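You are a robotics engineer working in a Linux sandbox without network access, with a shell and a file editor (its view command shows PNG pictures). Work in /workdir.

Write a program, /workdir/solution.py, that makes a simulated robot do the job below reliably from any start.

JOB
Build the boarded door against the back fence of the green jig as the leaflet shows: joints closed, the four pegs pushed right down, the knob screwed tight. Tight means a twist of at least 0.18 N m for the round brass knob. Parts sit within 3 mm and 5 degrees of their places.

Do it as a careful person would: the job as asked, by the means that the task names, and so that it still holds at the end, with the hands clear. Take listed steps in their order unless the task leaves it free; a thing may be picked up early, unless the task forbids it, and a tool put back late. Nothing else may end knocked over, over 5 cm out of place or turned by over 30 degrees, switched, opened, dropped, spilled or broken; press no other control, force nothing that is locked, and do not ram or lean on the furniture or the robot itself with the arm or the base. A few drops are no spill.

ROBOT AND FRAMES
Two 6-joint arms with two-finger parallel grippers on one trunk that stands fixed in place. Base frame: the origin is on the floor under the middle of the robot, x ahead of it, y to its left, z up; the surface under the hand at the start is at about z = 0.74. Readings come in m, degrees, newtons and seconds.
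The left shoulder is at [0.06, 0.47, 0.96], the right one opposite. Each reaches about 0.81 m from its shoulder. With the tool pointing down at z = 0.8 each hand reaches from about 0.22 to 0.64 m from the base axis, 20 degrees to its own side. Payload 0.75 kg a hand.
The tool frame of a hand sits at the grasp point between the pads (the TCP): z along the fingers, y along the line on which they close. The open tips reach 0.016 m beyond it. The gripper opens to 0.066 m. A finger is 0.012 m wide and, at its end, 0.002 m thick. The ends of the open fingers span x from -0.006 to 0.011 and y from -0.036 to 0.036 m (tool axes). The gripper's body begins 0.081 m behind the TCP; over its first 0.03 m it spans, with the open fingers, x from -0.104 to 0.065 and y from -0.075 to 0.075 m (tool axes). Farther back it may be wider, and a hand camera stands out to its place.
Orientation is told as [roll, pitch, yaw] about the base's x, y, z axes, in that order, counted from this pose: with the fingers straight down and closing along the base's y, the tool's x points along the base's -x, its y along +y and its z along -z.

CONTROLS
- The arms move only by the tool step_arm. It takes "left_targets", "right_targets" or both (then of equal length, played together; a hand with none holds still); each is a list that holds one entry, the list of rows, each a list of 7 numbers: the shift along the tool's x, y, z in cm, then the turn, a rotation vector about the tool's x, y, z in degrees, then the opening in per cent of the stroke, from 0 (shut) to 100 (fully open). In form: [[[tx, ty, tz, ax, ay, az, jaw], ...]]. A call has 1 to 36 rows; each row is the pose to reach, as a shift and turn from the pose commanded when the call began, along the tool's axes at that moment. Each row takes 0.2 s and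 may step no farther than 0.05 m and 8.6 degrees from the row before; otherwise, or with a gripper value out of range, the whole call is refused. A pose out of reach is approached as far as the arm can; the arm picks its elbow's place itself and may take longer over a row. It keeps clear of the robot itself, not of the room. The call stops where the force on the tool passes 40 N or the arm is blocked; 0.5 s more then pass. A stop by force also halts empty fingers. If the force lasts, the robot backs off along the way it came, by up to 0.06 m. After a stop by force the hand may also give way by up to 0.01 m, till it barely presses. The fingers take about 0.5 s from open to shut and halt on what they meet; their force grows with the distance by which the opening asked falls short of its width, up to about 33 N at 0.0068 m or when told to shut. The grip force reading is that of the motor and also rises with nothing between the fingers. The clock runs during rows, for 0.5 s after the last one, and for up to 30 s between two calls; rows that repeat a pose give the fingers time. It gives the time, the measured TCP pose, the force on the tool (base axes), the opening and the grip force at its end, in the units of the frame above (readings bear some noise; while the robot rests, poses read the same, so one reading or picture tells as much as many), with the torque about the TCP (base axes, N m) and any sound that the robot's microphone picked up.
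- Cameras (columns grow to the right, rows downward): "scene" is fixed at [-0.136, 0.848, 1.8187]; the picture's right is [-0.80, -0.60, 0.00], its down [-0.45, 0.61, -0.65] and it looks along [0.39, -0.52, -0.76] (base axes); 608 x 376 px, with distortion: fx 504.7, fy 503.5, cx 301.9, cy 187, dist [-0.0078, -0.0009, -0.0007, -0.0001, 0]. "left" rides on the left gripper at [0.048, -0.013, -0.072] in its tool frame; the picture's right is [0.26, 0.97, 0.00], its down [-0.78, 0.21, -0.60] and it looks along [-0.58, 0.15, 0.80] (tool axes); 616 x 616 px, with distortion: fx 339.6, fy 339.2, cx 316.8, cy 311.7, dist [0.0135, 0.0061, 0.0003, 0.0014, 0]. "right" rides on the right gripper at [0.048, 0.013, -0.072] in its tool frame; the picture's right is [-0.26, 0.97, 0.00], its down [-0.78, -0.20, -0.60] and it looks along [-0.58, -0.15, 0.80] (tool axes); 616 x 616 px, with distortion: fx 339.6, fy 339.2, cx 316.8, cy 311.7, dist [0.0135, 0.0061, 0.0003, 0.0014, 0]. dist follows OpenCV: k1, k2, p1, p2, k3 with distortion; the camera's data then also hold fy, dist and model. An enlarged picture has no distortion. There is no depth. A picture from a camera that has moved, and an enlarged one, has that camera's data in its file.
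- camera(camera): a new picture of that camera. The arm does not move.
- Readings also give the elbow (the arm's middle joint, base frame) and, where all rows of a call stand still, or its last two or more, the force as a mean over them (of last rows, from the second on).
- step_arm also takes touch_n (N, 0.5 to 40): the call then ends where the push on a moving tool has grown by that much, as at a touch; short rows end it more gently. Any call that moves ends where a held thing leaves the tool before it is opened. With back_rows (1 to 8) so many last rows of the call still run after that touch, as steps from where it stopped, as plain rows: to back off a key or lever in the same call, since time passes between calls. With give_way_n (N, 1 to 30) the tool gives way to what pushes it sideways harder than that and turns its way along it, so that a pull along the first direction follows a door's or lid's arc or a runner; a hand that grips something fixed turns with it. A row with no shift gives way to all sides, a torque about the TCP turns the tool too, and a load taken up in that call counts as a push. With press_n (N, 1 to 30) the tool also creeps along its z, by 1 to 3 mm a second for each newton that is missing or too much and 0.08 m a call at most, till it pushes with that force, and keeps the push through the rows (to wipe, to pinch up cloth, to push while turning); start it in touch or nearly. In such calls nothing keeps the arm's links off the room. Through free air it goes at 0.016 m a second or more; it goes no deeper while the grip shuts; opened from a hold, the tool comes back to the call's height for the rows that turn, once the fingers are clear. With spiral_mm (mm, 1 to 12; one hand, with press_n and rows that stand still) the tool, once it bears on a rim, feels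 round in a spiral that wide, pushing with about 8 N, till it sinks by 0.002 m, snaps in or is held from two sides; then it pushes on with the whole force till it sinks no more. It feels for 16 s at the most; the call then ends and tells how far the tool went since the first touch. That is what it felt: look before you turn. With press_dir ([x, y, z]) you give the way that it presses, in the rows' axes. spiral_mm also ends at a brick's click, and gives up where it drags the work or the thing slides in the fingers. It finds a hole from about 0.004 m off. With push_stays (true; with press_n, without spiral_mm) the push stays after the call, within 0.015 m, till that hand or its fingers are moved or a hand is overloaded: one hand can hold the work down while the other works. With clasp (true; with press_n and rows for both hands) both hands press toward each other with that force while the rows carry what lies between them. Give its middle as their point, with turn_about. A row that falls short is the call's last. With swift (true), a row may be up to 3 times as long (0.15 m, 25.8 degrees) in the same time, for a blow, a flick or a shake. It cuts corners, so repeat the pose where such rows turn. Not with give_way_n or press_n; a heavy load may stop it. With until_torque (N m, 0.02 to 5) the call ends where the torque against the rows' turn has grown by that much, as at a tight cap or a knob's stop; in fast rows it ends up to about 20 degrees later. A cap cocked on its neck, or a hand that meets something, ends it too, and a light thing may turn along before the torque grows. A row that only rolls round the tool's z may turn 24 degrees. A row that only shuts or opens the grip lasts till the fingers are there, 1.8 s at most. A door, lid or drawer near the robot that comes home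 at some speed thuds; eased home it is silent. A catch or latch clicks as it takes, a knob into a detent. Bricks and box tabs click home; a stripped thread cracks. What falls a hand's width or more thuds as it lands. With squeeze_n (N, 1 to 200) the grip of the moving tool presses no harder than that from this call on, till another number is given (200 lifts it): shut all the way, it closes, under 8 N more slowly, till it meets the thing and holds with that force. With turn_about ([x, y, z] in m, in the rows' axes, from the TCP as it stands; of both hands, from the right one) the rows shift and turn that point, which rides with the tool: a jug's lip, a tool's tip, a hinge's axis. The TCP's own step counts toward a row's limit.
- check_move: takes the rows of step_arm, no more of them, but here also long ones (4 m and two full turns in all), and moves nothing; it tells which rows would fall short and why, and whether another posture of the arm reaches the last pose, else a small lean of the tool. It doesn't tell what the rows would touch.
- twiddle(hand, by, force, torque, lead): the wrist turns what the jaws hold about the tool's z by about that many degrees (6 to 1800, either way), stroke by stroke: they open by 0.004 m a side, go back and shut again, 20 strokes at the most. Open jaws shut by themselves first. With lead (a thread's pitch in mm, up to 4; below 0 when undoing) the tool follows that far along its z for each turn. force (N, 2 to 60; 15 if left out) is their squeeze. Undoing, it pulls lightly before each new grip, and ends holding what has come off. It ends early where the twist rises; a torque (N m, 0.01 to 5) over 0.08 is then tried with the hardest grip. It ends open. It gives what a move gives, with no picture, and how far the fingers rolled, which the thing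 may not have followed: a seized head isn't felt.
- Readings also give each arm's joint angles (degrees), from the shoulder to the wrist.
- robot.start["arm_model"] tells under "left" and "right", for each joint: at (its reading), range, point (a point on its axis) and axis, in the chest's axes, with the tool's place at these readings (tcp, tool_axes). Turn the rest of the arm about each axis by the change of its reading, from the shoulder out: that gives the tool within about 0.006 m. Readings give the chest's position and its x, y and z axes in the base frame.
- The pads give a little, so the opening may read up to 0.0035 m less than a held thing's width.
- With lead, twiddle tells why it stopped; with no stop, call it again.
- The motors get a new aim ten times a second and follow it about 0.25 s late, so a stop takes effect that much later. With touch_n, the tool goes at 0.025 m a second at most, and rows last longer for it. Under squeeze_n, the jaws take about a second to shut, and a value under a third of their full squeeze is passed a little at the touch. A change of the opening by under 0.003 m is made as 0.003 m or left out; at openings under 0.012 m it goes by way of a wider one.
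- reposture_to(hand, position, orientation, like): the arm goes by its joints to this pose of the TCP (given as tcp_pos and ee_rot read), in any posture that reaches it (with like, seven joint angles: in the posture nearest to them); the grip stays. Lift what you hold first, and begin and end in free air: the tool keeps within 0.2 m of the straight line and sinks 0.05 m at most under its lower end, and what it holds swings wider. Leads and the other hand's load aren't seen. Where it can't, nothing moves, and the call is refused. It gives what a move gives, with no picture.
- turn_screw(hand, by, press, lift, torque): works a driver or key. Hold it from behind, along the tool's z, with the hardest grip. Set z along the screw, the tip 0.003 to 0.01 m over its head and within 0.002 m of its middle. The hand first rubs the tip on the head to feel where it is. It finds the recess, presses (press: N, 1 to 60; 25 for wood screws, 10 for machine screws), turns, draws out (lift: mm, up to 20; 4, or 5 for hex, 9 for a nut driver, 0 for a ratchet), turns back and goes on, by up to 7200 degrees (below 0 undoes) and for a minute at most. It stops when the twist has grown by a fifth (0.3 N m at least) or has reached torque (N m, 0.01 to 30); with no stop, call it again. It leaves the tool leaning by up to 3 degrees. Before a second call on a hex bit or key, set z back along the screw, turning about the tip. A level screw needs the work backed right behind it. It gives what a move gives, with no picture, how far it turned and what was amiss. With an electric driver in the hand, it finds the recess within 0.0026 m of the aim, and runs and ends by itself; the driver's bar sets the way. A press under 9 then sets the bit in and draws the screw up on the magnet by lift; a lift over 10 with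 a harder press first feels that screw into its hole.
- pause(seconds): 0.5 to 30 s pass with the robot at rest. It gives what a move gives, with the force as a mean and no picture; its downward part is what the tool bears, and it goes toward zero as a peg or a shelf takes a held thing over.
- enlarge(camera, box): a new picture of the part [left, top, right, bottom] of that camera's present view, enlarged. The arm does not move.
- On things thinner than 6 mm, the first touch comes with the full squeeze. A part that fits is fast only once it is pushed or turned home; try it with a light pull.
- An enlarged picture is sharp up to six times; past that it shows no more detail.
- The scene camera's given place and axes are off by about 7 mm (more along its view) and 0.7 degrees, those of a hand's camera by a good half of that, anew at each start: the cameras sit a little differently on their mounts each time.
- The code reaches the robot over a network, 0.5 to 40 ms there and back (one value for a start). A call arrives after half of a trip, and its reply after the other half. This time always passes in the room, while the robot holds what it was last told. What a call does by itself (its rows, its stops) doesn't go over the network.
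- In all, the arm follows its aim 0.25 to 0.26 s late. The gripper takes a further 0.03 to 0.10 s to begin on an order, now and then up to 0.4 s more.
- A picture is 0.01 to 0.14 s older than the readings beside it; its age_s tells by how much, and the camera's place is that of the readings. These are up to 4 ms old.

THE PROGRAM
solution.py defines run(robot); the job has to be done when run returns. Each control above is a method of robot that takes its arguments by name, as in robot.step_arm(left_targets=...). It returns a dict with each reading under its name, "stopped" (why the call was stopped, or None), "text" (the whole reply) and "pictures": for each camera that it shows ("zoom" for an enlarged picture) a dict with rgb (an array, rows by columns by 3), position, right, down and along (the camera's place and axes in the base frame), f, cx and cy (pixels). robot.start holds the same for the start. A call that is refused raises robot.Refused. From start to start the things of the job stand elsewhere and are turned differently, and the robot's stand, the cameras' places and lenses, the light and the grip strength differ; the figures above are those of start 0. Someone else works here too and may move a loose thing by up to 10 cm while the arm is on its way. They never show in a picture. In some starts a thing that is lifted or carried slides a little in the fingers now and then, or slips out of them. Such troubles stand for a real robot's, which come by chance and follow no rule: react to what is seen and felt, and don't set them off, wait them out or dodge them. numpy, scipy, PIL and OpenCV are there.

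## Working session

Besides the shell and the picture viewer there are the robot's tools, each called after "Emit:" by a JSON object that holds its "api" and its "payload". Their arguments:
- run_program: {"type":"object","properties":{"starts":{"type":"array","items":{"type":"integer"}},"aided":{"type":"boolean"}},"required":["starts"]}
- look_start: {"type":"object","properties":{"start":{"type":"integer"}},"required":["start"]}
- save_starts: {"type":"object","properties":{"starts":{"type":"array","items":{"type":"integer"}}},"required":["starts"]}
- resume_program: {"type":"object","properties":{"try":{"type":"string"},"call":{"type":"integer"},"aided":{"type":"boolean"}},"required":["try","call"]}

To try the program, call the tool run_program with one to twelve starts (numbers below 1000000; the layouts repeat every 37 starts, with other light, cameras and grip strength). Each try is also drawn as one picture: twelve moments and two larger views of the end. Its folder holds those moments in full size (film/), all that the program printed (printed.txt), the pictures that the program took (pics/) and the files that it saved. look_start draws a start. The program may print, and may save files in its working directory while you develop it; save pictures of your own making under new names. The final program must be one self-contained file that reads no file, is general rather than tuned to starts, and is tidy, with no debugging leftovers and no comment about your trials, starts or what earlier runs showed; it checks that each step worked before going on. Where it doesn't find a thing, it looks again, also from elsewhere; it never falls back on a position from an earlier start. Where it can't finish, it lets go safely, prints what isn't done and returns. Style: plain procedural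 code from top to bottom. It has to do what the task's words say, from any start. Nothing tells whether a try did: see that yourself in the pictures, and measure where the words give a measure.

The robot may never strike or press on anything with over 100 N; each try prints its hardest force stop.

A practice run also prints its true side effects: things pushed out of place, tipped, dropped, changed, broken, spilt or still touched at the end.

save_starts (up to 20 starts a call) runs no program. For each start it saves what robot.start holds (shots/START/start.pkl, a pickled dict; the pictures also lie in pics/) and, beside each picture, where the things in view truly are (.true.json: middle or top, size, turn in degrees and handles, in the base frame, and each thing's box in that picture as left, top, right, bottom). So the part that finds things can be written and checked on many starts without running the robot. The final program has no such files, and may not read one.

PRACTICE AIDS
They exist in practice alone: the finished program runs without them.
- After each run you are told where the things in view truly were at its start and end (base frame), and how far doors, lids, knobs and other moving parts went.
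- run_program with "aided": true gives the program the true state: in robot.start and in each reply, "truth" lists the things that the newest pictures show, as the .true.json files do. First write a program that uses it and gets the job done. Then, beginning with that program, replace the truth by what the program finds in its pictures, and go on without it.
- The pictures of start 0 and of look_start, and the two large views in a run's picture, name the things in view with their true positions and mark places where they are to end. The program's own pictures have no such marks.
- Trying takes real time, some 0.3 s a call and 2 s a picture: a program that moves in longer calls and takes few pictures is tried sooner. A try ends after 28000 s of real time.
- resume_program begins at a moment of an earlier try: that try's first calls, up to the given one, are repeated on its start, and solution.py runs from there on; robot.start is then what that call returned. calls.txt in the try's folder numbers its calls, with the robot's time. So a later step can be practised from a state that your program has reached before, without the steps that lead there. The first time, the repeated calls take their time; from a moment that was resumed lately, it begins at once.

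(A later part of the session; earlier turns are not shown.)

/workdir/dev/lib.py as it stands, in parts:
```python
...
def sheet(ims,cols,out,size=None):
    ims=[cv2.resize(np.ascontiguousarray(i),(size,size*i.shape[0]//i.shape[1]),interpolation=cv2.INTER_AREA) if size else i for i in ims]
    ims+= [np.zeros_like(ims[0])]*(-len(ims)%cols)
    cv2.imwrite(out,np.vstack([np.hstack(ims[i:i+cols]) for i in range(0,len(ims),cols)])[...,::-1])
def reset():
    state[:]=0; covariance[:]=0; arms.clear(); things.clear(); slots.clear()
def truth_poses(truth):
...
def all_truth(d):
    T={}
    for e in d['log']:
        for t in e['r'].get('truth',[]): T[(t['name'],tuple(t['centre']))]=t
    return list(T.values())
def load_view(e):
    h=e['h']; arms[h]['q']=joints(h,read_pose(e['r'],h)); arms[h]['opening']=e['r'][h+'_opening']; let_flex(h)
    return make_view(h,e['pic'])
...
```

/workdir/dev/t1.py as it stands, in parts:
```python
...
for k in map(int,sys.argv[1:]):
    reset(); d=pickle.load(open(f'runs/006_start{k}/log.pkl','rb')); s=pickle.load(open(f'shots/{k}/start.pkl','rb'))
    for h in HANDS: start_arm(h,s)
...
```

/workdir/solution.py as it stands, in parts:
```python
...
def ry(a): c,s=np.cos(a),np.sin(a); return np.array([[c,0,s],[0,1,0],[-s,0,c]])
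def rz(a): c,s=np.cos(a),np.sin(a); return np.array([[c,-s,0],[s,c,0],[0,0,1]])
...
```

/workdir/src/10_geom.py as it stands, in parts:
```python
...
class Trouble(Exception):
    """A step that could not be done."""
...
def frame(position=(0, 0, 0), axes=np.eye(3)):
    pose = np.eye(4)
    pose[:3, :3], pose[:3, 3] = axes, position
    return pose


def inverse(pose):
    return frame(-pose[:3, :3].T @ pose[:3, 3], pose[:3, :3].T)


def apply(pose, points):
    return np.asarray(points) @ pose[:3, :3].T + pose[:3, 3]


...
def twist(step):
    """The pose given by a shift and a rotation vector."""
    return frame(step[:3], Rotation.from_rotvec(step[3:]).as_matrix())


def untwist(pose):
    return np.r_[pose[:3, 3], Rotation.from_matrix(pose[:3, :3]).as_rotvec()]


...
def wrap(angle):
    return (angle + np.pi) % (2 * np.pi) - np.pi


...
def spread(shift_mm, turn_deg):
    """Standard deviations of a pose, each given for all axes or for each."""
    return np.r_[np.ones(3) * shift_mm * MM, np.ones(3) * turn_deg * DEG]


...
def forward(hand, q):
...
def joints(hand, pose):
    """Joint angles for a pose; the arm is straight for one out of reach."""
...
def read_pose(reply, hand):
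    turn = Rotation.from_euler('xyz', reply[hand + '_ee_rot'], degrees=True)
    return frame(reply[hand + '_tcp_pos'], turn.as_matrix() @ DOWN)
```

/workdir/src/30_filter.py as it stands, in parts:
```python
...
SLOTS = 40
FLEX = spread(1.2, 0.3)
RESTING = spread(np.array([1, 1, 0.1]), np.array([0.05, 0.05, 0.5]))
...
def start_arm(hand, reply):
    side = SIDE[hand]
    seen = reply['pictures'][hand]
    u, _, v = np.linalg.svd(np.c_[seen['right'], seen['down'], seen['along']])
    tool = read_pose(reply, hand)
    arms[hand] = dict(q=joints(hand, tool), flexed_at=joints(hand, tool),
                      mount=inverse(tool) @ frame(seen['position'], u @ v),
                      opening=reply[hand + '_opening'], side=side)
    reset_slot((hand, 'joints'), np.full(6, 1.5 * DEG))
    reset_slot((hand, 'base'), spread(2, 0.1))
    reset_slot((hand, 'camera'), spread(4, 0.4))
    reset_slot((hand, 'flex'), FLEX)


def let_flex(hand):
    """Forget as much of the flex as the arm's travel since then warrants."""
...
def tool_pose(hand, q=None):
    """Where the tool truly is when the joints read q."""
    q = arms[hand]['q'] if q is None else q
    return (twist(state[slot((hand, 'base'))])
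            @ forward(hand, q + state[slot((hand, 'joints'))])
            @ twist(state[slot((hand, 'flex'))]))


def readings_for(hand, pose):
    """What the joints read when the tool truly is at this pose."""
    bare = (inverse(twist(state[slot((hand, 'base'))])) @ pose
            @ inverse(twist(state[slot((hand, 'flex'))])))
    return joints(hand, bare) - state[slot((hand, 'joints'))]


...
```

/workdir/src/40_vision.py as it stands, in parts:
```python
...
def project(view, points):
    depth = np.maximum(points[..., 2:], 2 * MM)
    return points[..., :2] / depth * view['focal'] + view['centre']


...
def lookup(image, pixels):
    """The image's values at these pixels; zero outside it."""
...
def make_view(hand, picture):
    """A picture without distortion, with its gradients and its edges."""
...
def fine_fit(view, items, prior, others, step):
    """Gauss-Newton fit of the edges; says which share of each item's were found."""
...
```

```bash
cd /workdir && python3 - <<'E'
s=open('src/30_filter.py').read()
s=s.replace("FLEX = spread(1.2, 0.3)","FLEX = spread(0.8, 0.22)").replace("np.full(6, 1.5 * DEG)","np.array([1.3, 1, 1.4, 3, 2.2, 2.6]) * DEG").replace("spread(2, 0.1))","spread(np.array([6, 3, 3]), 0.1))")
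open('src/30_filter.py','w').write(s)
E
cat > dev/t4.py <<'E'
exec(open('/workdir/dev/lib.py').read())
ims=[]
for k in (1,5,16,19):
    V,M=pickle.load(open(f'/tmp/fit{k}.pkl','rb')); d=pickle.load(open(f'runs/006_start{k}/log.pkl','rb'))
    jx,jy={1:(.591,-.025),5:(.541,.125),16:(.641,.025),19:(.541,-.025)}[k]
    X,Y=np.meshgrid(jx+np.arange(.35,-.1,-.001),jy+np.arange(.4,-.4,-.001),indexing='ij'); G=np.stack([X,Y,X*0+TABLE],-1)
    for ii in (2,9,5,12):
        v=[v for v in V if v[0]==ii][0]; view=dict(focal=np.array([339.6,339.2]),centre=np.array([316.8,311.7]))
        im=lookup(d['log'][ii]['pic']['rgb'],project(view,apply(inverse(v[4]),G))).copy()
        for y in range(0,800,100): cv2.line(im,(y,0),(y,450),(255,0,0) if y==400 else (0,0,255))
        for x in range(50,450,100): cv2.line(im,(0,x),(800,x),(255,0,0) if x==350 else (0,0,255))
        ims.append(im)
sheet(ims,4,'/tmp/a.png',500)
E
python3 dev/t4.py; cat shots/*/pics/*.true.json | grep -o '"name": "[^"]*"' | sort | uniq -c
```

```text
     60 "name": "brass knob rose"
     60 "name": "dark door board"
    120 "name": "door rail"
     54 "name": "knob block"
     15 "name": "leaflet"
    120 "name": "pale door board"
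     12 "name": "peg block"
     60 "name": "plain stile"
     60 "name": "round brass knob"
     60 "name": "studded stile"
    198 "name": "walnut peg"
```

View /tmp/a.png

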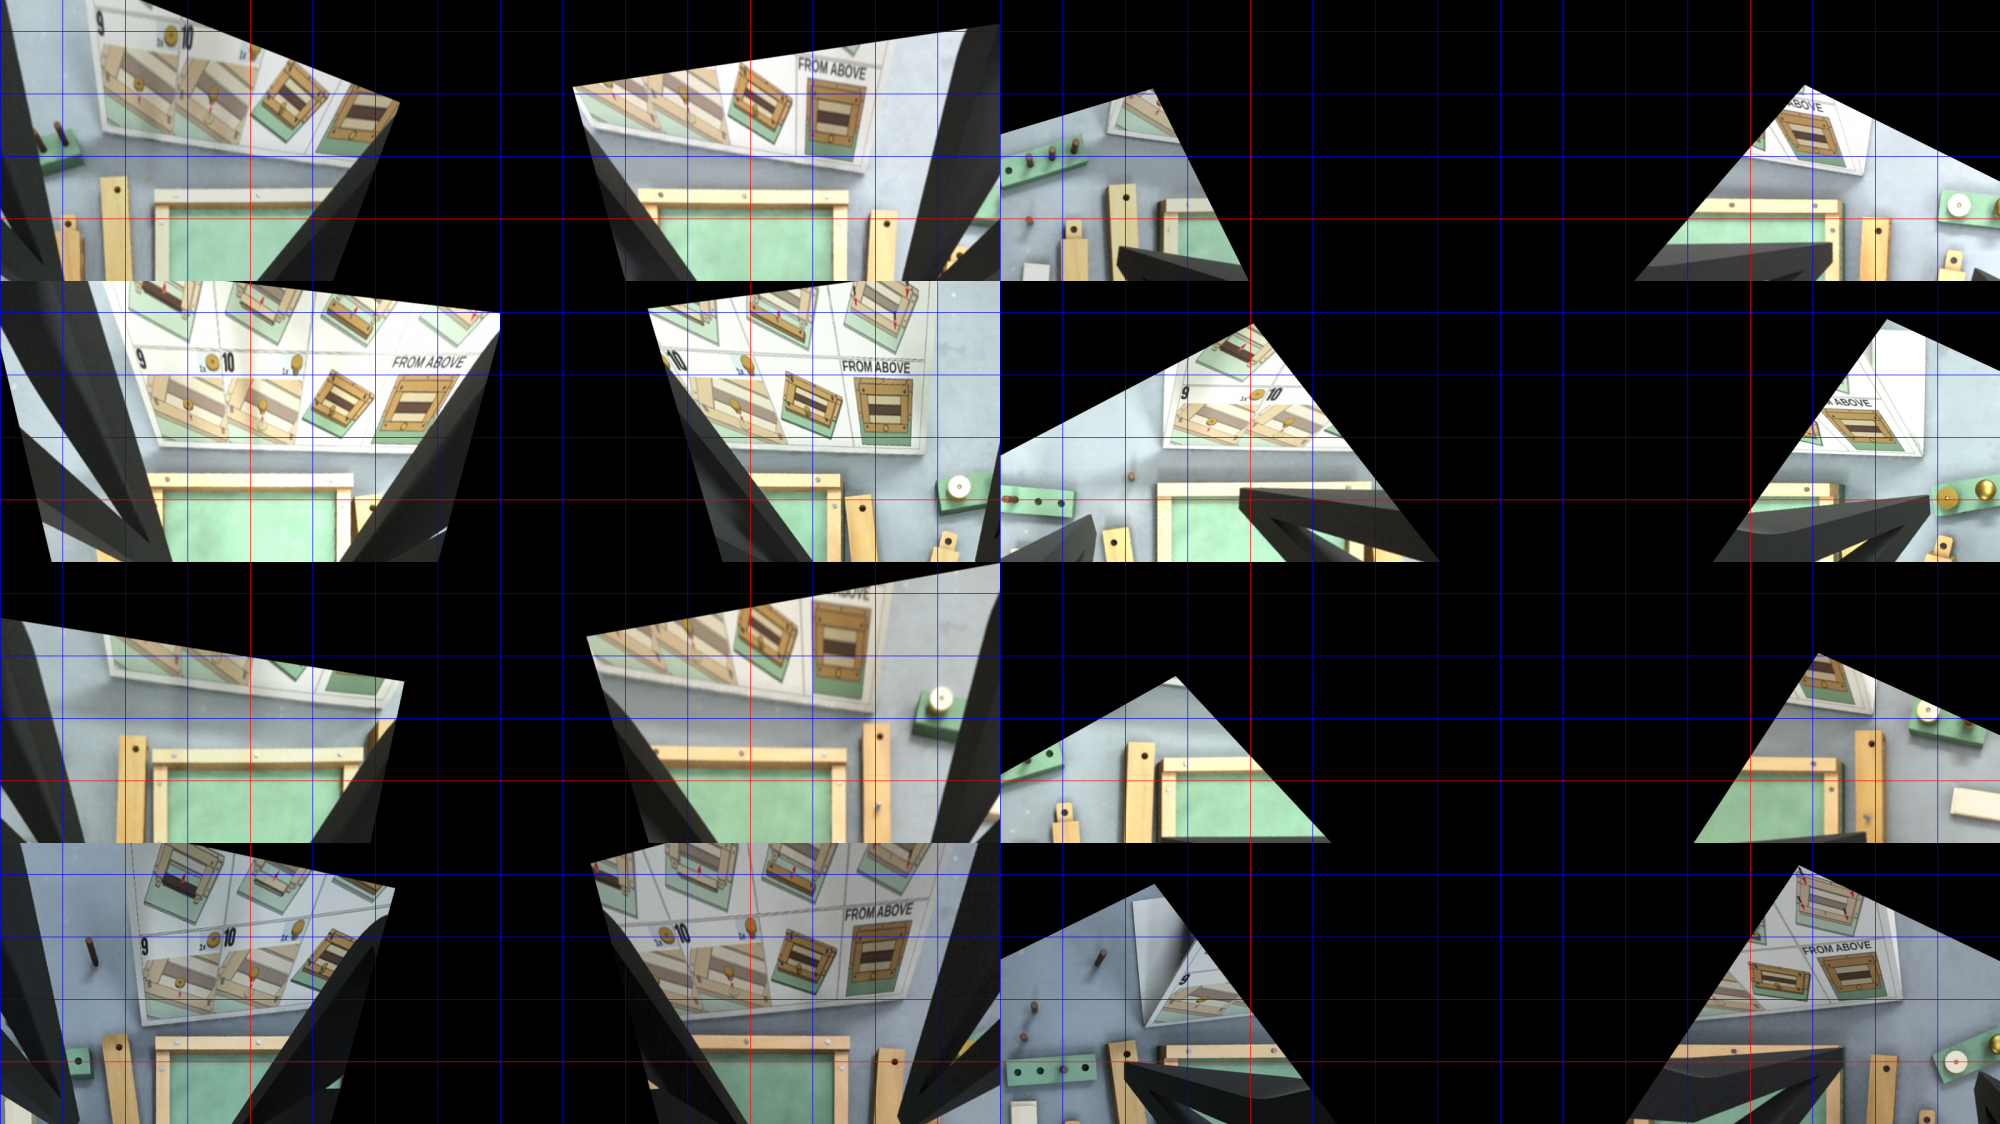

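```bash
cd /workdir && grep -h -o '{"name": "leaflet"[^}]*}' shots/*/pics/000_scene.true.json | head -5; cat > dev/t5.py <<'E'
exec(open('/workdir/dev/lib.py').read())
out={1:[],-1:[]}
for k in (1,2,3,5,6,7,10,11,13,16,18,19):
    V,M=pickle.load(open(f'/tmp/fit{k}.pkl','rb')); d=pickle.load(open(f'runs/006_start{k}/log.pkl','rb')); TP=truth_poses(all_truth(d))
    reset(); s=pickle.load(open(f'shots/{k}/start.pkl','rb'))
    for h in HANDS: start_arm(h,s); arms[h]['mount']=M[h]
    for i,h,q,qc,C,n in V:
        if i%7 not in(1,3,5,6): continue
        view=load_view(d['log'][i]); name=h+' rail'; T=inverse(C)@TP[name]; eye=inverse(T)[:3,3]; sd=np.sign(eye[1]); ang=np.arctan2(abs(eye[1])-.02,eye[2]-.01)/DEG
        if ang<12 or np.linalg.norm(eye)>.4: continue
        sc=[(SHAPES[n],inverse(C)@TP[n]) for n in TP if n!=name]; pr=np.diag(spread(np.array([1,1,.1]),np.array([.1,.1,1]))**2)
        f=fine_fit(view,[(SHAPES[name],T)],pr,sc,np.zeros(6)); T=T@twist(f['step'])
        X,Z=np.meshgrid(np.linspace(-55,55,56),np.linspace(24,-4,29)); P=apply(T,np.stack([X,X*0+sd*20,Z],-1)*MM); px=project(view,P)
        ok=(lookup(view['clear'],px)>.9).all(0)
        if ok.mean()<.5: continue
        im=lookup(view['rgb'],px)*ok[None,:,None]; im=cv2.resize(im.clip(0,255).astype(np.uint8),(112,87)); cv2.putText(im,'%d'%ang,(0,10),0,.4,(255,0,255)); im[-2:]=255; out[int(sd)].append(im)
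ims=out[1]+[out[1][0]*0]*(-len(out[1])%14+14)+out[-1]
sheet(ims,14,'/tmp/a.png')
E
python3 dev/t5.py
```

```text
{"name": "leaflet", "centre": [0.714, 0.041, 0.873], "size": [0.42, 0.193, 0.265], "yaw": -84.0, "tilt": 0, "foot_top_z": [0.74, 1.005], "box": [135, 40, 262, 189]}
{"name": "leaflet", "centre": [0.722, -0.089, 0.873], "size": [0.42, 0.193, 0.265], "yaw": -94.0, "tilt": 0, "foot_top_z": [0.74, 1.005], "box": [166, 45, 283, 192]}
{"name": "leaflet", "centre": [0.711, -0.05, 0.873], "size": [0.42, 0.193, 0.265], "yaw": -84.0, "tilt": 0, "foot_top_z": [0.74, 1.005], "box": [314, 46, 454, 201]}
{"name": "leaflet", "centre": [0.711, 0.054, 0.873], "size": [0.42, 0.193, 0.265], "yaw": -92.0, "tilt": 0, "foot_top_z": [0.74, 1.005], "box": [166, 48, 293, 205]}
{"name": "leaflet", "centre": [0.738, -0.14, 0.873], "size": [0.42, 0.193, 0.265], "yaw": -94.0, "tilt": 0, "foot_top_z": [0.74, 1.005], "box": [153, 22, 291, 176]}
```

View /tmp/a.png

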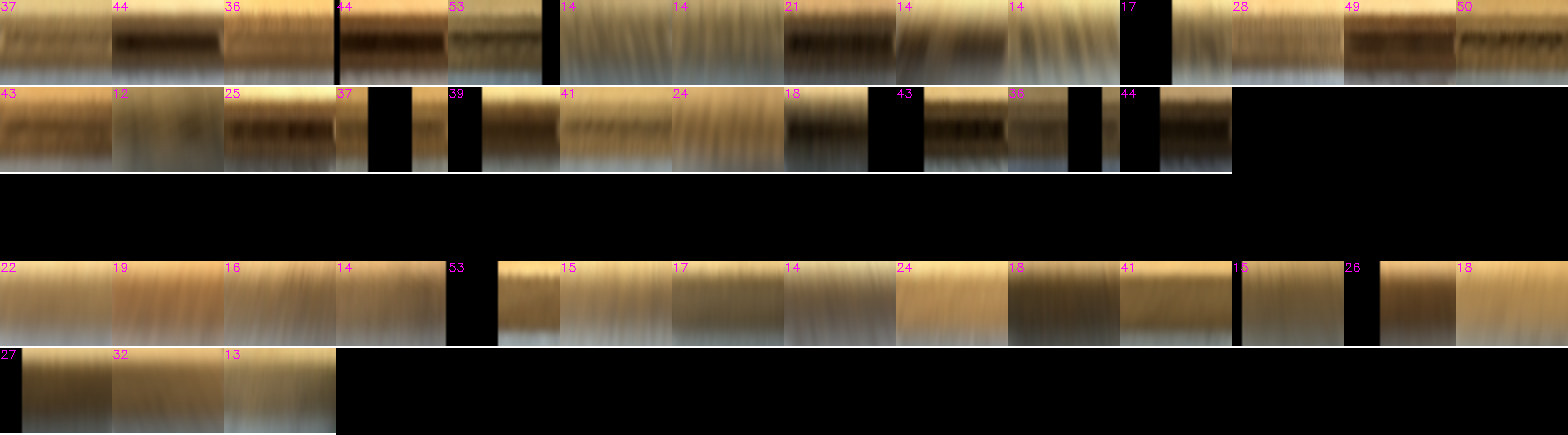

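```bash
cd /workdir && cat > dev/t6.py <<'E'
exec(open('/workdir/dev/lib.py').read())
R=[]
for k in (1,2,3,5,6,7,10,11,13,16,18,19):
    d=pickle.load(open(f'runs/006_start{k}/log.pkl','rb'))['log']
    for hi,h in enumerate(HANDS):
        prev=joints(h,frame([.32,.5*SIDE[h],1.02],DOWN))
        for i,e in enumerate(d[7*hi:7*hi+7]):
            q=joints(h,read_pose(e['r'],h)); R.append((k,hi,i,e['qc']/DEG,(e['qc']-prev)/DEG,(q-e['qc'])/DEG)); prev=e['qc']
for hi in(0,1):
  for i in range(7):
    S=[r for r in R if r[1]==hi and r[2]==i]; L=np.array([r[5] for r in S]); print(hi,i,S[0][3].round(),S[0][4].round(),L.mean(0),L.std(0))
for k in (1,2,3,5):
    print(np.array([r[5][1] for r in R if r[0]==k]))
E
python3 dev/t6.py
```

```text
0 0 [ 7. 11. 89.  2. 99.  7.] [  0.  29. -27.   2.  18.   0.] [-0.25  0.27  1.07 -0.1  -0.3  -0.16] [0.21 0.18 0.28 0.08 0.28 0.25]
0 1 [-23.  17.  81.  -8. 101. -23.] [-30.   6.  -9. -10.   1. -30.] [ 0.02  0.44  1.04  0.16 -0.31  0.29] [0.15 0.42 0.56 0.08 0.27 0.26]
0 2 [-44.  39.  45. -10. 113. -31.] [-21.  22. -36.  -3.  13.  -8.] [-0.11  0.66  0.84  0.12 -0.19  0.25] [0.15 0.64 1.2  0.12 0.66 0.24]
0 3 [ -46.   29.   75.    0.   76. -106.] [ -2. -10.  30.  10. -38. -75.] [ 0.29  1.86  0.18 -0.13 -0.01  0.36] [0.1  0.1  0.18 0.14 0.17 0.11]
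0 4 [-39.  33.  69.  -6.  86.  52.] [  7.   4.  -7.  -6.  10. 158.] [-0.3   0.44  1.03  0.19 -0.17 -0.34] [0.08 0.12 0.21 0.1  0.2  0.12]
0 5 [-26.  13.  88.  17.  59. 138.] [ 13. -20.  20.  23. -27.  86.] [-0.26  1.64  0.12 -0.15  0.33 -0.37] [0.15 0.12 0.29 0.17 0.29 0.24]
0 6 [ -5.   7.  96.  17.  57. 138.] [21. -6.  8. -0. -2.  1.] [-0.01  1.42  0.26 -0.08  0.12  0.01] [0.19 0.35 0.37 0.18 0.32 0.24]
1 0 [-7. 11. 89. -2. 99. -7.] [ -0.  29. -27.  -2.  18.  -0.] [ 0.33  0.25  1.1   0.08 -0.35  0.21] [0.12 0.24 0.34 0.07 0.24 0.16]
1 1 [ 23.  17.  81.   8. 101.  23.] [30.  6. -9. 10.  1. 30.] [-0.11  0.33  1.03 -0.17 -0.22 -0.37] [0.31 0.49 0.58 0.14 0.25 0.27]
1 2 [ 44.  39.  45.  10. 113.  31.] [ 21.  22. -36.   3.  13.   8.] [ 0.14  0.24  1.49 -0.16 -0.35 -0.27] [0.2  0.72 1.22 0.08 0.58 0.3 ]
1 3 [ 46.  29.  75.   0.  76. 106.] [  2. -10.  30. -10. -38.  75.] [-0.3   1.87  0.23  0.1  -0.01 -0.37] [0.08 0.14 0.2  0.11 0.2  0.14]
1 4 [ 39.  33.  69.   6.  86. -52.] [  -7.    4.   -7.    6.   10. -158.] [ 0.3   0.48  0.96 -0.16 -0.11  0.37] [0.1  0.12 0.17 0.13 0.13 0.15]
1 5 [  26.   13.   88.  -17.   59. -138.] [-13. -20.  20. -23. -27. -86.] [0.2  1.73 0.07 0.22 0.24 0.3 ] [0.1  0.14 0.3  0.15 0.27 0.19]
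1 6 [   5.    7.   96.  -17.   57. -138.] [-21.  -6.   8.   0.  -2.  -1.] [-0.01  1.55  0.12  0.13  0.16 -0.06] [0.2  0.21 0.35 0.14 0.3  0.31]
[ 0.18  0.62  0.97  1.98  0.26  1.73  1.45  0.01  0.42 -0.54  1.81  0.33  1.88  1.52]
[-0.1   0.64  2.04  1.96  0.56  1.38  1.33  0.63  0.52  0.95  1.94  0.39  1.9   1.7 ]
[0.48 0.28 0.49 1.92 0.24 1.48 1.43 0.24 0.14 0.2  1.78 0.48 1.67 1.95]
[ 0.12 -0.2   0.75  2.03  0.44  1.75  1.03  0.3   0.08 -1.21  2.    0.43  1.63  1.38]
```

```bash
cd /workdir && cat > src/50_motion.py <<'E'
# -------------------------------------------------------------------- motion
# A joint comes to rest off its aim, by its sag and, against the way it last
# went, by its friction.  Aims allow for that, and each move improves the figures.

SAG = np.array([0, 2.4, 1.2, 0, 0, 0]) * DEG
FRICTION = np.array([0.28, 0.7, 0.42, 0.15, 0.2, 0.35]) * DEG
STROKE = 66 * MM
link = {}


def call(control, **arguments):
    """Use one of the robot's controls and take in its readings."""
    reply = getattr(link['robot'], control)(**arguments)
    for hand in HANDS:
        arms[hand].update(q=joints(hand, read_pose(reply, hand)),
                          opening=reply[hand + '_opening'],
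                          force=np.array(reply[hand + '_contact_force']),
                          moment=np.array(reply[hand + '_moment']))
    return reply


def lag(hand, q, ways):
    """How far from their aims the joints rest after going these ways."""
    out = np.hypot(*(forward(hand, q)[:2, 3] - SHOULDER[hand][:2]))
    learnt = arms[hand]['learnt']
    return SAG * out - FRICTION * ways + np.where(ways > 0, learnt[0], learnt[1])


def send(aims, **options):
    """Play lists of joint aims, one for each hand; says why it stopped, if it did."""
    poses = {hand: [forward(hand, q) for q in [arms[hand]['aim']] + path]
             for hand, path in aims.items()}
    rows = {hand: path[:1] for hand, path in poses.items()}
    for i in range(len(next(iter(aims.values())))):
        steps = {hand: untwist(inverse(path[i]) @ path[i + 1]) for hand, path in poses.items()}
        count = 1 + int(max(max(np.linalg.norm(step[:3]) / 0.048, np.linalg.norm(step[3:]) / (8.3 * DEG))
                            for step in steps.values()))
        for hand, step in steps.items():
            rows[hand] += [poses[hand][i] @ twist(step * k / count) for k in range(1, count + 1)]
    for first in range(0, len(rows[hand]) - 1, 20):
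        targets = {}
        for hand, path in rows.items():
            steps = [untwist(inverse(path[first]) @ pose) for pose in path[first + 1:first + 21]]
            targets[hand + '_targets'] = [[
                [*map(float, step / spread(10, 1)), float(100 * arms[hand]['jaw'] / STROKE)]
                for step in steps]]
        stopped = call('step_arm', **targets, **options)['stopped']
        for hand in aims:
            arms[hand]['aim'] = arms[hand]['q'] if stopped else aims[hand][-1]
        if stopped:
            return stopped
    return None


def eased(length, pace):
    """Shares of a way of that length, in steps that start softly and end slowly."""
    steps = [min(0.7 * MM, length)]
    while sum(steps) < length:
        steps.insert(0, min(2.3 * steps[0], pace, 0.6 * (length - sum(steps)) + 0.3 * pace))
    return np.cumsum(steps) / sum(steps)


def follow(paths, **options):
    """Lead the joints along paths of readings, allowing for their lag."""
    aims = {}
    for hand, path in paths.items():
        arm, aims[hand] = arms[hand], []
        turned_at = arm['q']
        for q in path:
            going = np.abs(q - turned_at) > 0.05 * DEG
            arm['ways'] = np.where(going, np.sign(q - turned_at), arm['ways'])
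            turned_at = np.where(going, q, turned_at)
            aims[hand].append(q - lag(hand, q, arm['ways']))
    return send(aims, **options)


def glide(goals, pace=35 * MM, **options):
    """Move tools in straight lines to true poses; says why it stopped, if it did."""
    ends = {hand: (arms[hand]['q'], readings_for(hand, pose)) for hand, pose in goals.items()}
    length = max(max(np.linalg.norm(forward(hand, a)[:3, 3] - forward(hand, b)[:3, 3]),
                     0.25 * np.abs(b - a).max()) for hand, (a, b) in ends.items())
    paths = {hand: [] for hand in goals}
    for share in eased(length + 1e-6, pace):
        for hand, (a, b) in ends.items():
            q = a + share * (b - a)
            pose = forward(hand, q)
            pose[:3, 3] = (1 - share) * forward(hand, a)[:3, 3] + share * forward(hand, b)[:3, 3]
            paths[hand].append(q + wrap(joints(hand, pose) - q))
    return follow(paths, **options)


def learn(hand, before):
    """Improve the lag of those joints that have just moved freely."""
    arm = arms[hand]
    miss = arm['q'] - arm['aim'] - lag(hand, arm['q'], arm['ways'])
    forwards = arm['ways'] > 0
    still = np.abs(arm['q'] - before) < 0.05 * DEG
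    miss = np.where(still & (miss * arm['ways'] > 0), 0, miss).clip(-DEG, DEG)
    arm['learnt'] += miss * [np.where(forwards, 0.8, 0.3), np.where(forwards, 0.3, 0.8)]


def off_by(hand, pose):
    """How far the tool is from a pose, a degree counting as two millimetres."""
    miss = untwist(inverse(pose) @ tool_pose(hand))
    return max(np.linalg.norm(miss[:3]), np.linalg.norm(miss[3:]) / DEG * 2 * MM)


def go(goals, within=6 * MM, pace=35 * MM):
    """Move tools through free air until they are that near their poses."""
    for _ in range(6):
        before = {hand: arms[hand]['q'] for hand in goals}
        stopped = glide(goals, pace)
        if stopped:
            raise Trouble('the arm stopped: ' + stopped)
        for hand in goals:
            learn(hand, before[hand])
        goals = {hand: pose for hand, pose in goals.items() if off_by(hand, pose) > within}
        if not goals:
            break


def set_jaws(hand, opening, **options):
    arms[hand]['jaw'] = min(opening, STROKE)
    send({hand: [arms[hand]['aim']] * 2}, **options)


def rest_pose(hand):
    return frame([0.30, 0.46 * SIDE[hand], 1.0], DOWN)


def wake(hand):
    """Bring an arm to rest by its joints, which also tells where it is aimed."""
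    pose = rest_pose(hand)
    call('reposture_to', hand=hand, position=list(map(float, pose[:3, 3])), orientation=[0, 0, 0])
    arms[hand].update(aim=joints(hand, pose), ways=np.ones(6), learnt=np.zeros((2, 6)), jaw=STROKE)


def look(hand):
    picture = call('camera', camera=hand)['pictures'][hand]
    let_flex(hand)
    return make_view(hand, picture)


E
cat > dev/x1.py <<'E'
def run(robot):
    link['robot']=robot
    for h in HANDS: start_arm(h,robot.start)
    for h in HANDS: wake(h)
    np.set_printoptions(precision=2,suppress=True,linewidth=170)
    rng=np.random.default_rng(1); h='left'
    import pickle; L=[]
    for base,R in (((.42,.25,.82),DOWN),((.60,.14,.82),rz(-.55)@ry(-.55)@DOWN)):
        for i,sc in enumerate((0,.03,.03,.03,.005,.005,.002,.002,.002)):
            p=np.array(base)+rng.normal(size=3)*sc*[.5,.5,.4] ; T=frame(p,R); out=[]
            for it in range(5):
                b=arms[h]['q']; glide({h:T}); learn(h,b); e=(tool_pose(h)[:3,3]-p)/MM; out.append('(%.1f %.1f %.1f|%.1f)'%(*e,np.linalg.norm(untwist(inverse(T)@tool_pose(h))[3:])/DEG))
                L.append((b,readings_for(h,T),arms[h]['aim'],arms[h]['q'],arms[h]['ways']))
                if off_by(h,T)<.5*MM: break
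            print(' '.join(out))
        print(arms[h]['learnt']/DEG)
    pickle.dump(L,open('log.pkl','wb'))
E
cat src/*.py dev/x1.py > solution.py
```

```text
(no output)
```

Emit:
{"api": "run_program", "payload": {"starts": [1]}}

```text
start 1: the program ran to its end; ended at 87 s after 79 calls; force stops 0; side effects: none; picture: runs/007_start1/film.png
truly, at the start (base frame, m): plain stile middle [0.508, 0.181, 0.75], turned 3.0 degrees; studded stile middle [0.459, -0.225, 0.758], turned 177.0 degrees; door rail middle [0.497, 0.258, 0.75], turned -89.0 degrees; door rail middle [0.451, -0.338, 0.75], turned 81.0 degrees; pale door board middle [0.424, 0.324, 0.748], turned -5.0 degrees; dark door board middle [0.455, 0.435, 0.748], turned -174.0 degrees; pale door board middle [0.44, -0.469, 0.748], turned 144.0 degrees; walnut peg middle [0.583, 0.326, 0.758], turned 3.0 degrees; walnut peg middle [0.669, 0.325, 0.764], turned -73.0 degrees; walnut peg middle [0.679, 0.292, 0.764], turned -73.0 degrees; walnut peg middle [0.688, 0.26, 0.764], turned -73.0 degrees; brass knob rose middle [0.605, -0.355, 0.768], turned -96.0 degrees; round brass knob middle [0.598, -0.414, 0.781], turned -96.0 degrees; knob block middle [0.601, -0.385, 0.755], turned -96.0 degrees
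truly, at the end (base frame, m): plain stile middle [0.508, 0.181, 0.75], turned 3.0 degrees; studded stile middle [0.459, -0.225, 0.758], turned 177.0 degrees; door rail middle [0.497, 0.258, 0.75], turned -89.0 degrees; door rail middle [0.451, -0.338, 0.75], turned 81.0 degrees; pale door board middle [0.424, 0.324, 0.748], turned -5.0 degrees; dark door board middle [0.455, 0.435, 0.748], turned -174.0 degrees; pale door board middle [0.44, -0.469, 0.748], turned 144.0 degrees; walnut peg middle [0.583, 0.326, 0.758], turned 3.0 degrees; walnut peg middle [0.669, 0.325, 0.764], turned -73.0 degrees; walnut peg middle [0.679, 0.292, 0.764], turned -73.0 degrees; walnut peg middle [0.688, 0.26, 0.764], turned -73.0 degrees; brass knob rose middle [0.605, -0.355, 0.768], turned -96.0 degrees; round brass knob middle [0.598, -0.414, 0.781], turned -96.0 degrees; peg block middle [0.674, 0.309, 0.749], turned -73.0 degrees; leaflet middle [0.784, -0.014, 0.873], turned -99.0 degrees; short lattice strip middle [0.465, -0.714, 0.758], turned 0.0 degrees
(0.2 -0.0 -0.5|0.3) (-0.1 -0.4 -0.3|0.4) (0.2 -0.2 -0.4|0.2)
(0.2 -0.2 1.2|0.3) (-0.9 -0.1 0.5|0.4) (-1.3 0.1 -0.3|0.4) (-0.1 0.5 -0.4|0.1) (-0.1 0.3 -0.5|0.1)
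(1.0 0.2 0.3|0.1) (1.6 -0.1 0.6|0.2) (-0.2 -0.0 -0.5|0.3) (-0.2 -0.4 -1.0|0.1) (0.6 -0.6 -0.6|0.4)
(-0.5 0.4 0.9|0.2) (-0.8 0.2 -0.5|0.2) (0.2 0.4 -0.5|0.3) (0.2 0.1 -0.4|0.2)
(-0.4 -0.1 -0.5|0.1) (-1.2 0.5 -0.2|0.4) (-0.7 0.4 -0.3|0.3) (1.5 -0.9 1.2|0.3) (1.5 -1.6 1.4|0.4)
(-1.6 -0.1 -0.2|0.1) (0.1 0.8 -0.0|0.1) (0.4 0.6 0.2|0.1) (0.1 -0.1 -0.0|0.3) (-0.1 -0.4 -0.5|0.2)
(1.1 0.7 0.4|0.2) (-0.6 0.1 0.2|0.2) (-0.5 -0.6 -0.1|0.2) (-0.0 -0.6 -0.0|0.2) (-0.2 -0.1 -0.3|0.2)
(0.3 0.2 0.2|0.2)
(-0.3 0.3 -0.7|0.2) (-0.3 -0.1 -0.2|0.2)
[[-0.05  0.1   0.03  0.09  0.16 -0.18]
 [-0.08  0.07 -0.09 -0.11 -0.21 -0.36]]
(0.4 0.5 4.5|0.1) (1.1 0.2 -0.2|0.3) (1.8 -0.4 1.2|0.6) (-1.9 0.1 -0.5|0.7) (0.0 0.3 0.2|0.1)
(0.4 0.1 0.8|0.5) (-0.1 -0.4 0.0|0.3) (1.1 -0.4 -0.9|0.1) (-0.8 0.8 -1.7|0.3) (-0.8 0.3 -1.2|0.2)
(1.1 -0.6 0.6|0.3) (0.8 0.2 0.1|0.3) (0.3 0.2 0.5|0.2) (-0.7 0.5 1.0|0.4) (-0.1 0.2 -0.6|0.2)
(-0.2 -0.2 1.1|0.2) (-0.5 -0.2 0.7|0.3) (0.6 -0.3 0.9|0.2) (-0.1 1.4 -2.5|0.5) (0.0 1.4 -2.2|0.4)
(0.2 -1.3 -0.0|0.2) (0.0 -0.5 0.2|0.2) (-0.2 -0.5 0.8|0.2) (0.8 -0.1 1.2|0.5) (-0.4 0.7 0.7|0.2)
(-0.7 0.7 -0.0|0.2) (-0.0 0.2 -0.4|0.2)
(-0.1 -1.3 -0.4|0.2) (0.2 0.7 0.8|0.2) (1.1 0.3 0.8|0.3) (0.5 -0.6 0.5|0.3) (-1.4 0.7 -2.3|0.5)
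(0.0 -0.3 0.8|0.2) (1.7 0.7 1.3|0.4) (-0.1 -0.1 0.0|0.4) (0.1 -0.5 0.1|0.4) (0.6 -0.5 0.3|0.3)
(-1.2 0.9 -1.1|0.2) (-0.1 0.5 -0.6|0.4) (-0.3 -0.5 0.0|0.4) (0.6 -0.5 -0.2|0.3) (0.8 -0.2 0.3|0.4)
[[ 0.04 -0.13 -0.27  0.38  0.26  0.2 ]
 [ 0.    0.12 -0.51 -0.19 -0.08 -0.39]]
```

```bash
cd /workdir && python3 - <<'E'
import pickle,numpy as np
np.set_printoptions(precision=2,suppress=True,linewidth=200,formatter={'float':lambda x:'%5.2f'%x})
L=pickle.load(open('runs/007_start1/log.pkl','rb')); D=np.pi/180
for i in list(range(3,30))+list(range(50,62)):
    b,g,a,q,w=L[i]; print('want',(g-b)/D,'daim',(a-L[i-1][2])/D,'dq',(q-b)/D,'lag',(q-a)/D)
E
```

```text
want [ 0.23 -4.15  5.87 -0.07 -1.63  0.07] daim [ 0.23 -4.09  5.90 -0.05 -1.66  0.10] dq [ 0.22 -4.37  5.93 -0.04 -1.70  0.25] lag [-0.36  1.53  0.10  0.18 -0.08 -0.15]
want [ 0.01  0.22 -0.07 -0.02  0.07 -0.17] daim [ 0.01  1.39 -0.78 -0.02  0.11 -0.56] dq [ 0.02  0.18 -0.14 -0.22  0.44 -0.24] lag [-0.35  0.32  0.74 -0.03  0.25  0.17]
want [-0.00  0.04  0.07  0.20 -0.36  0.07] daim [ 0.00  0.03  0.75  0.08 -0.17  0.45] dq [-0.03 -0.01  0.22  0.07 -0.29 -0.17] lag [-0.38  0.28  0.21 -0.04  0.12 -0.45]
want [ 0.03  0.05 -0.15  0.14 -0.07  0.24] daim [ 0.02  0.04 -0.73  0.11 -0.06  0.19] dq [ 0.04  0.07 -0.10  0.25 -0.09  0.09] lag [-0.36  0.31  0.84  0.10  0.09 -0.55]
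want [-0.02 -0.02 -0.05 -0.11  0.02  0.15] daim [ 0.00 -0.02 -0.04 -0.02  0.02  0.12] dq [ 0.02  0.00  0.02 -0.11 -0.08  0.09] lag [-0.34  0.34  0.91  0.01 -0.00 -0.58]
want [ 0.22  1.90 -3.16  0.00  1.27  0.32] daim [ 0.25  1.89 -3.16  0.00  1.10  0.30] dq [ 0.33  2.01 -3.44 -0.07  1.51  0.37] lag [-0.26  0.45  0.63 -0.06  0.41 -0.52]
want [-0.12 -0.11  0.28  0.07 -0.25 -0.06] daim [-0.57 -1.28  0.76 -0.05  0.07 -0.64] dq [-0.00 -0.05  0.02  0.02 -0.19  0.19] lag [ 0.31  1.68 -0.11  0.01  0.15  0.31]
want [-0.11 -0.06  0.26  0.04 -0.06 -0.24] daim [-0.09 -0.05  0.21  0.04 -0.05 -0.19] dq [-0.14 -0.15  0.53  0.07 -0.47 -0.08] lag [ 0.26  1.58  0.21  0.04 -0.27  0.42]
want [ 0.03  0.09 -0.27 -0.02  0.41 -0.16] daim [ 0.02  1.24 -0.75 -0.02 -0.12 -0.13] dq [ 0.00  0.18 -0.19 -0.13  0.18 -0.02] lag [ 0.24  0.51  0.77 -0.07  0.03  0.53]
want [ 0.03 -0.09 -0.08  0.11  0.22 -0.14] daim [ 0.00 -1.20 -0.07  0.09  0.18 -0.11] dq [-0.02 -0.02 -0.06  0.13 -0.09 -0.50] lag [ 0.22  1.69  0.77 -0.03 -0.23  0.14]
want [-0.05  1.91 -4.01 -0.02  2.33  0.26] daim [-0.09  3.05 -4.03 -0.02  2.27  0.88] dq [-0.03  1.64 -3.76 -0.07  2.21  0.51] lag [ 0.29  0.28  1.04 -0.07 -0.29 -0.22]
want [-0.02  0.27 -0.26  0.04  0.12 -0.25] daim [-0.02  0.22 -0.20  0.03  0.10 -0.76] dq [ 0.00  0.22 -0.06 -0.13  0.01  0.08] lag [ 0.31  0.28  1.19 -0.24 -0.38  0.62]
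want [-0.03  0.05 -0.20  0.17  0.11 -0.33] daim [-0.02  0.04 -0.16  0.14  0.09 -0.26] dq [-0.04  0.08 -0.14  0.34 -0.01 -0.74] lag [ 0.30  0.32  1.21 -0.03 -0.48  0.14]
want [ 0.01 -0.03 -0.06 -0.17  0.12  0.41] daim [ 0.00 -0.02 -0.05 -0.11  0.10  0.85] dq [ 0.01  0.10 -0.20 -0.13  0.27  0.59] lag [ 0.31  0.45  1.05 -0.05 -0.30 -0.12]
want [-0.54 -0.01  1.73 -0.04 -1.86 -0.72] daim [-0.54  0.03  2.48 -0.03 -1.76 -1.11] dq [-0.62  0.04  1.77  0.07 -1.90 -0.76] lag [ 0.23  0.46  0.35  0.05 -0.44  0.23]
want [ 0.08 -0.05 -0.04 -0.11  0.04  0.04] daim [ 0.57 -1.24 -0.03 -0.09  0.03  0.04] dq [ 0.01  0.00 -0.08  0.02  0.44 -0.00] lag [-0.33  1.71  0.30  0.16 -0.04  0.20]
want [ 0.07 -0.06  0.04 -0.12 -0.40  0.05] daim [ 0.06 -0.05  0.03 -0.10 -0.32  0.00] dq [ 0.12 -0.04  0.10 -0.26 -0.30 -0.02] lag [-0.27  1.71  0.37 -0.00 -0.02  0.18]
want [-0.05 -0.01 -0.06  0.13 -0.10  0.07] daim [-0.56 -0.01 -0.78  0.15 -0.08  0.41] dq [ 0.01  0.02 -0.40 -0.02  0.02  0.02] lag [ 0.31  1.74  0.75 -0.17  0.07 -0.21]
want [-0.06 -0.03  0.34  0.15 -0.12  0.05] daim [-0.05 -0.02  0.84  0.12 -0.09  0.04] dq [-0.20 -0.07  0.08  0.31 -0.21 -0.08] lag [ 0.16  1.69 -0.00  0.02 -0.04 -0.33]
want [ 0.43  0.38 -0.44 -0.16  0.45  0.43] daim [ 0.89  1.64 -1.19 -0.17  0.60  0.40] dq [ 0.30  0.21 -0.09 -0.16  0.27  0.40] lag [-0.42  0.26  1.10  0.03 -0.37 -0.33]
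want [ 0.12  0.17 -0.35  0.00  0.18  0.02] daim [ 0.10  0.13 -0.28  0.00  0.15  0.02] dq [ 0.22  0.12 -0.27  0.00  0.14  0.22] lag [-0.30  0.25  1.12  0.03 -0.38 -0.13]
want [-0.10  0.05 -0.09  0.00  0.04 -0.20] daim [-0.58  0.04 -0.07  0.00  0.03 -0.57] dq [-0.00  0.03 -0.10  0.00  0.07 -0.00] lag [ 0.28  0.25  1.09  0.03 -0.34  0.44]
want [-0.10  0.02  0.02  0.00 -0.03 -0.20] daim [-0.08  0.01  0.01  0.00 -0.03 -0.16] dq [-0.08  0.08 -0.10 -0.07  0.10 -0.44] lag [ 0.28  0.32  0.97 -0.04 -0.21  0.16]
want [-0.02 -0.07  0.11  0.07 -0.13  0.24] daim [-0.02 -1.40  0.94  0.06 -0.30  0.58] dq [-0.09  0.08 -0.03  0.11 -0.00 -0.05] lag [ 0.21  1.80  0.00  0.01  0.09 -0.47]
want [-0.13 -0.48  0.58 -0.04 -0.24  0.09] daim [-0.15 -0.44  0.56 -0.03 -0.22  0.03] dq [ 0.00 -0.37  0.29  0.00  0.08  0.30] lag [ 0.36  1.88 -0.26  0.04  0.38 -0.20]
want [-0.14 -0.11  0.29 -0.04 -0.32 -0.21] daim [-0.11 -0.09  0.24  0.00 -0.26 -0.60] dq [-0.17 -0.10  0.23 -0.07 -0.04 -0.12] lag [ 0.30  1.86 -0.27 -0.03  0.59  0.27]
want [ 0.03 -0.01  0.07  0.02 -0.28 -0.09] daim [ 0.02 -0.01  0.05  0.02 -0.22 -0.07] dq [-0.00 -0.07  0.19 -0.19 -0.45  0.02] lag [ 0.28  1.81 -0.13 -0.24  0.36  0.36]
want [-5.28 -2.64  6.26  4.97 -3.54 -8.43] daim [-5.27 -4.24  6.32  4.91 -3.60 -8.39] dq [-5.37 -2.79  6.35  5.33 -3.56 -8.73] lag [ 0.27  2.16  0.30  0.05  0.17  0.11]
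want [ 0.09  0.15 -0.10 -0.36  0.02  0.30] daim [ 0.61  1.67 -0.65 -0.37  0.02  0.44] dq [ 0.13  0.02  0.01 -0.84  0.04  0.64] lag [-0.20  0.51  0.96 -0.42  0.19  0.32]
want [-0.04  0.13 -0.11  0.47 -0.02 -0.34] daim [-0.04  0.10 -0.09  0.22 -0.01 -0.30] dq [-0.02  0.10 -0.16  0.40 -0.12 -0.35] lag [-0.19  0.50  0.88 -0.24  0.09  0.27]
want [-0.02  0.03  0.05  0.08  0.11  0.01] daim [ 0.00  0.03  0.64  0.06  0.04  0.01] dq [ 0.01  0.28 -0.07  0.46  0.41 -0.38] lag [-0.18  0.76  0.18  0.15  0.46 -0.12]
want [-0.03 -0.25  0.12 -0.38 -0.30  0.39] daim [ 0.00 -1.71  0.10  0.01 -0.04  0.14] dq [ 0.02 -0.06  0.09 -0.09 -0.13  0.01] lag [-0.16  2.41  0.17  0.06  0.36 -0.26]
want [ 2.37 -0.90  2.13 -2.55 -1.61  4.32] daim [ 2.42 -0.85  2.13 -2.49 -1.57  4.24] dq [ 2.31 -0.71  1.76 -2.77 -1.42  4.53] lag [-0.27  2.54 -0.19 -0.22  0.52  0.03]
want [ 0.05 -0.19  0.37  0.22 -0.19 -0.21] daim [ 0.04 -0.15  0.29 -0.10 -0.15 -0.08] dq [ 0.06 -0.14  0.23 -0.06 -0.09  0.10] lag [-0.25  2.55 -0.26 -0.18  0.58  0.22]
want [-0.01 -0.05  0.14  0.28 -0.10 -0.31] daim [-0.01 -0.04  0.11  0.22 -0.08 -0.25] dq [-0.01 -0.18  0.29  0.01 -0.32 -0.02] lag [-0.26  2.42 -0.08 -0.39  0.34  0.45]
want [ 0.00  0.13 -0.16  0.27  0.22 -0.30] daim [ 0.00  1.76 -0.97  0.21  0.09 -0.24] dq [ 0.00 -0.03  0.10  0.47 -0.36 -0.31] lag [-0.26  0.63  1.00 -0.14 -0.12  0.38]
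want [ 0.00  0.16 -0.26 -0.20  0.58  0.01] daim [ 0.00  0.13 -0.20 -0.05  0.47  0.01] dq [ 0.01  0.01 -0.15 -0.01  0.74  0.02] lag [-0.26  0.51  1.06 -0.09  0.15  0.39]
want [ 0.04 -0.11  0.16 -0.22 -0.16  0.06] daim [ 0.04 -1.95  1.21 -0.19 -0.26  0.28] dq [ 0.02 -0.34  0.64 -0.01 -0.50  0.03] lag [-0.28  2.12  0.48  0.08 -0.08  0.14]
want [ 0.02  0.23 -0.48 -0.21  0.34  0.03] daim [ 0.01  1.88 -1.17 -0.17  0.24  0.03] dq [ 0.07  0.29 -0.56 -0.42  0.47  0.07] lag [-0.22  0.53  1.09 -0.17  0.15  0.18]
```

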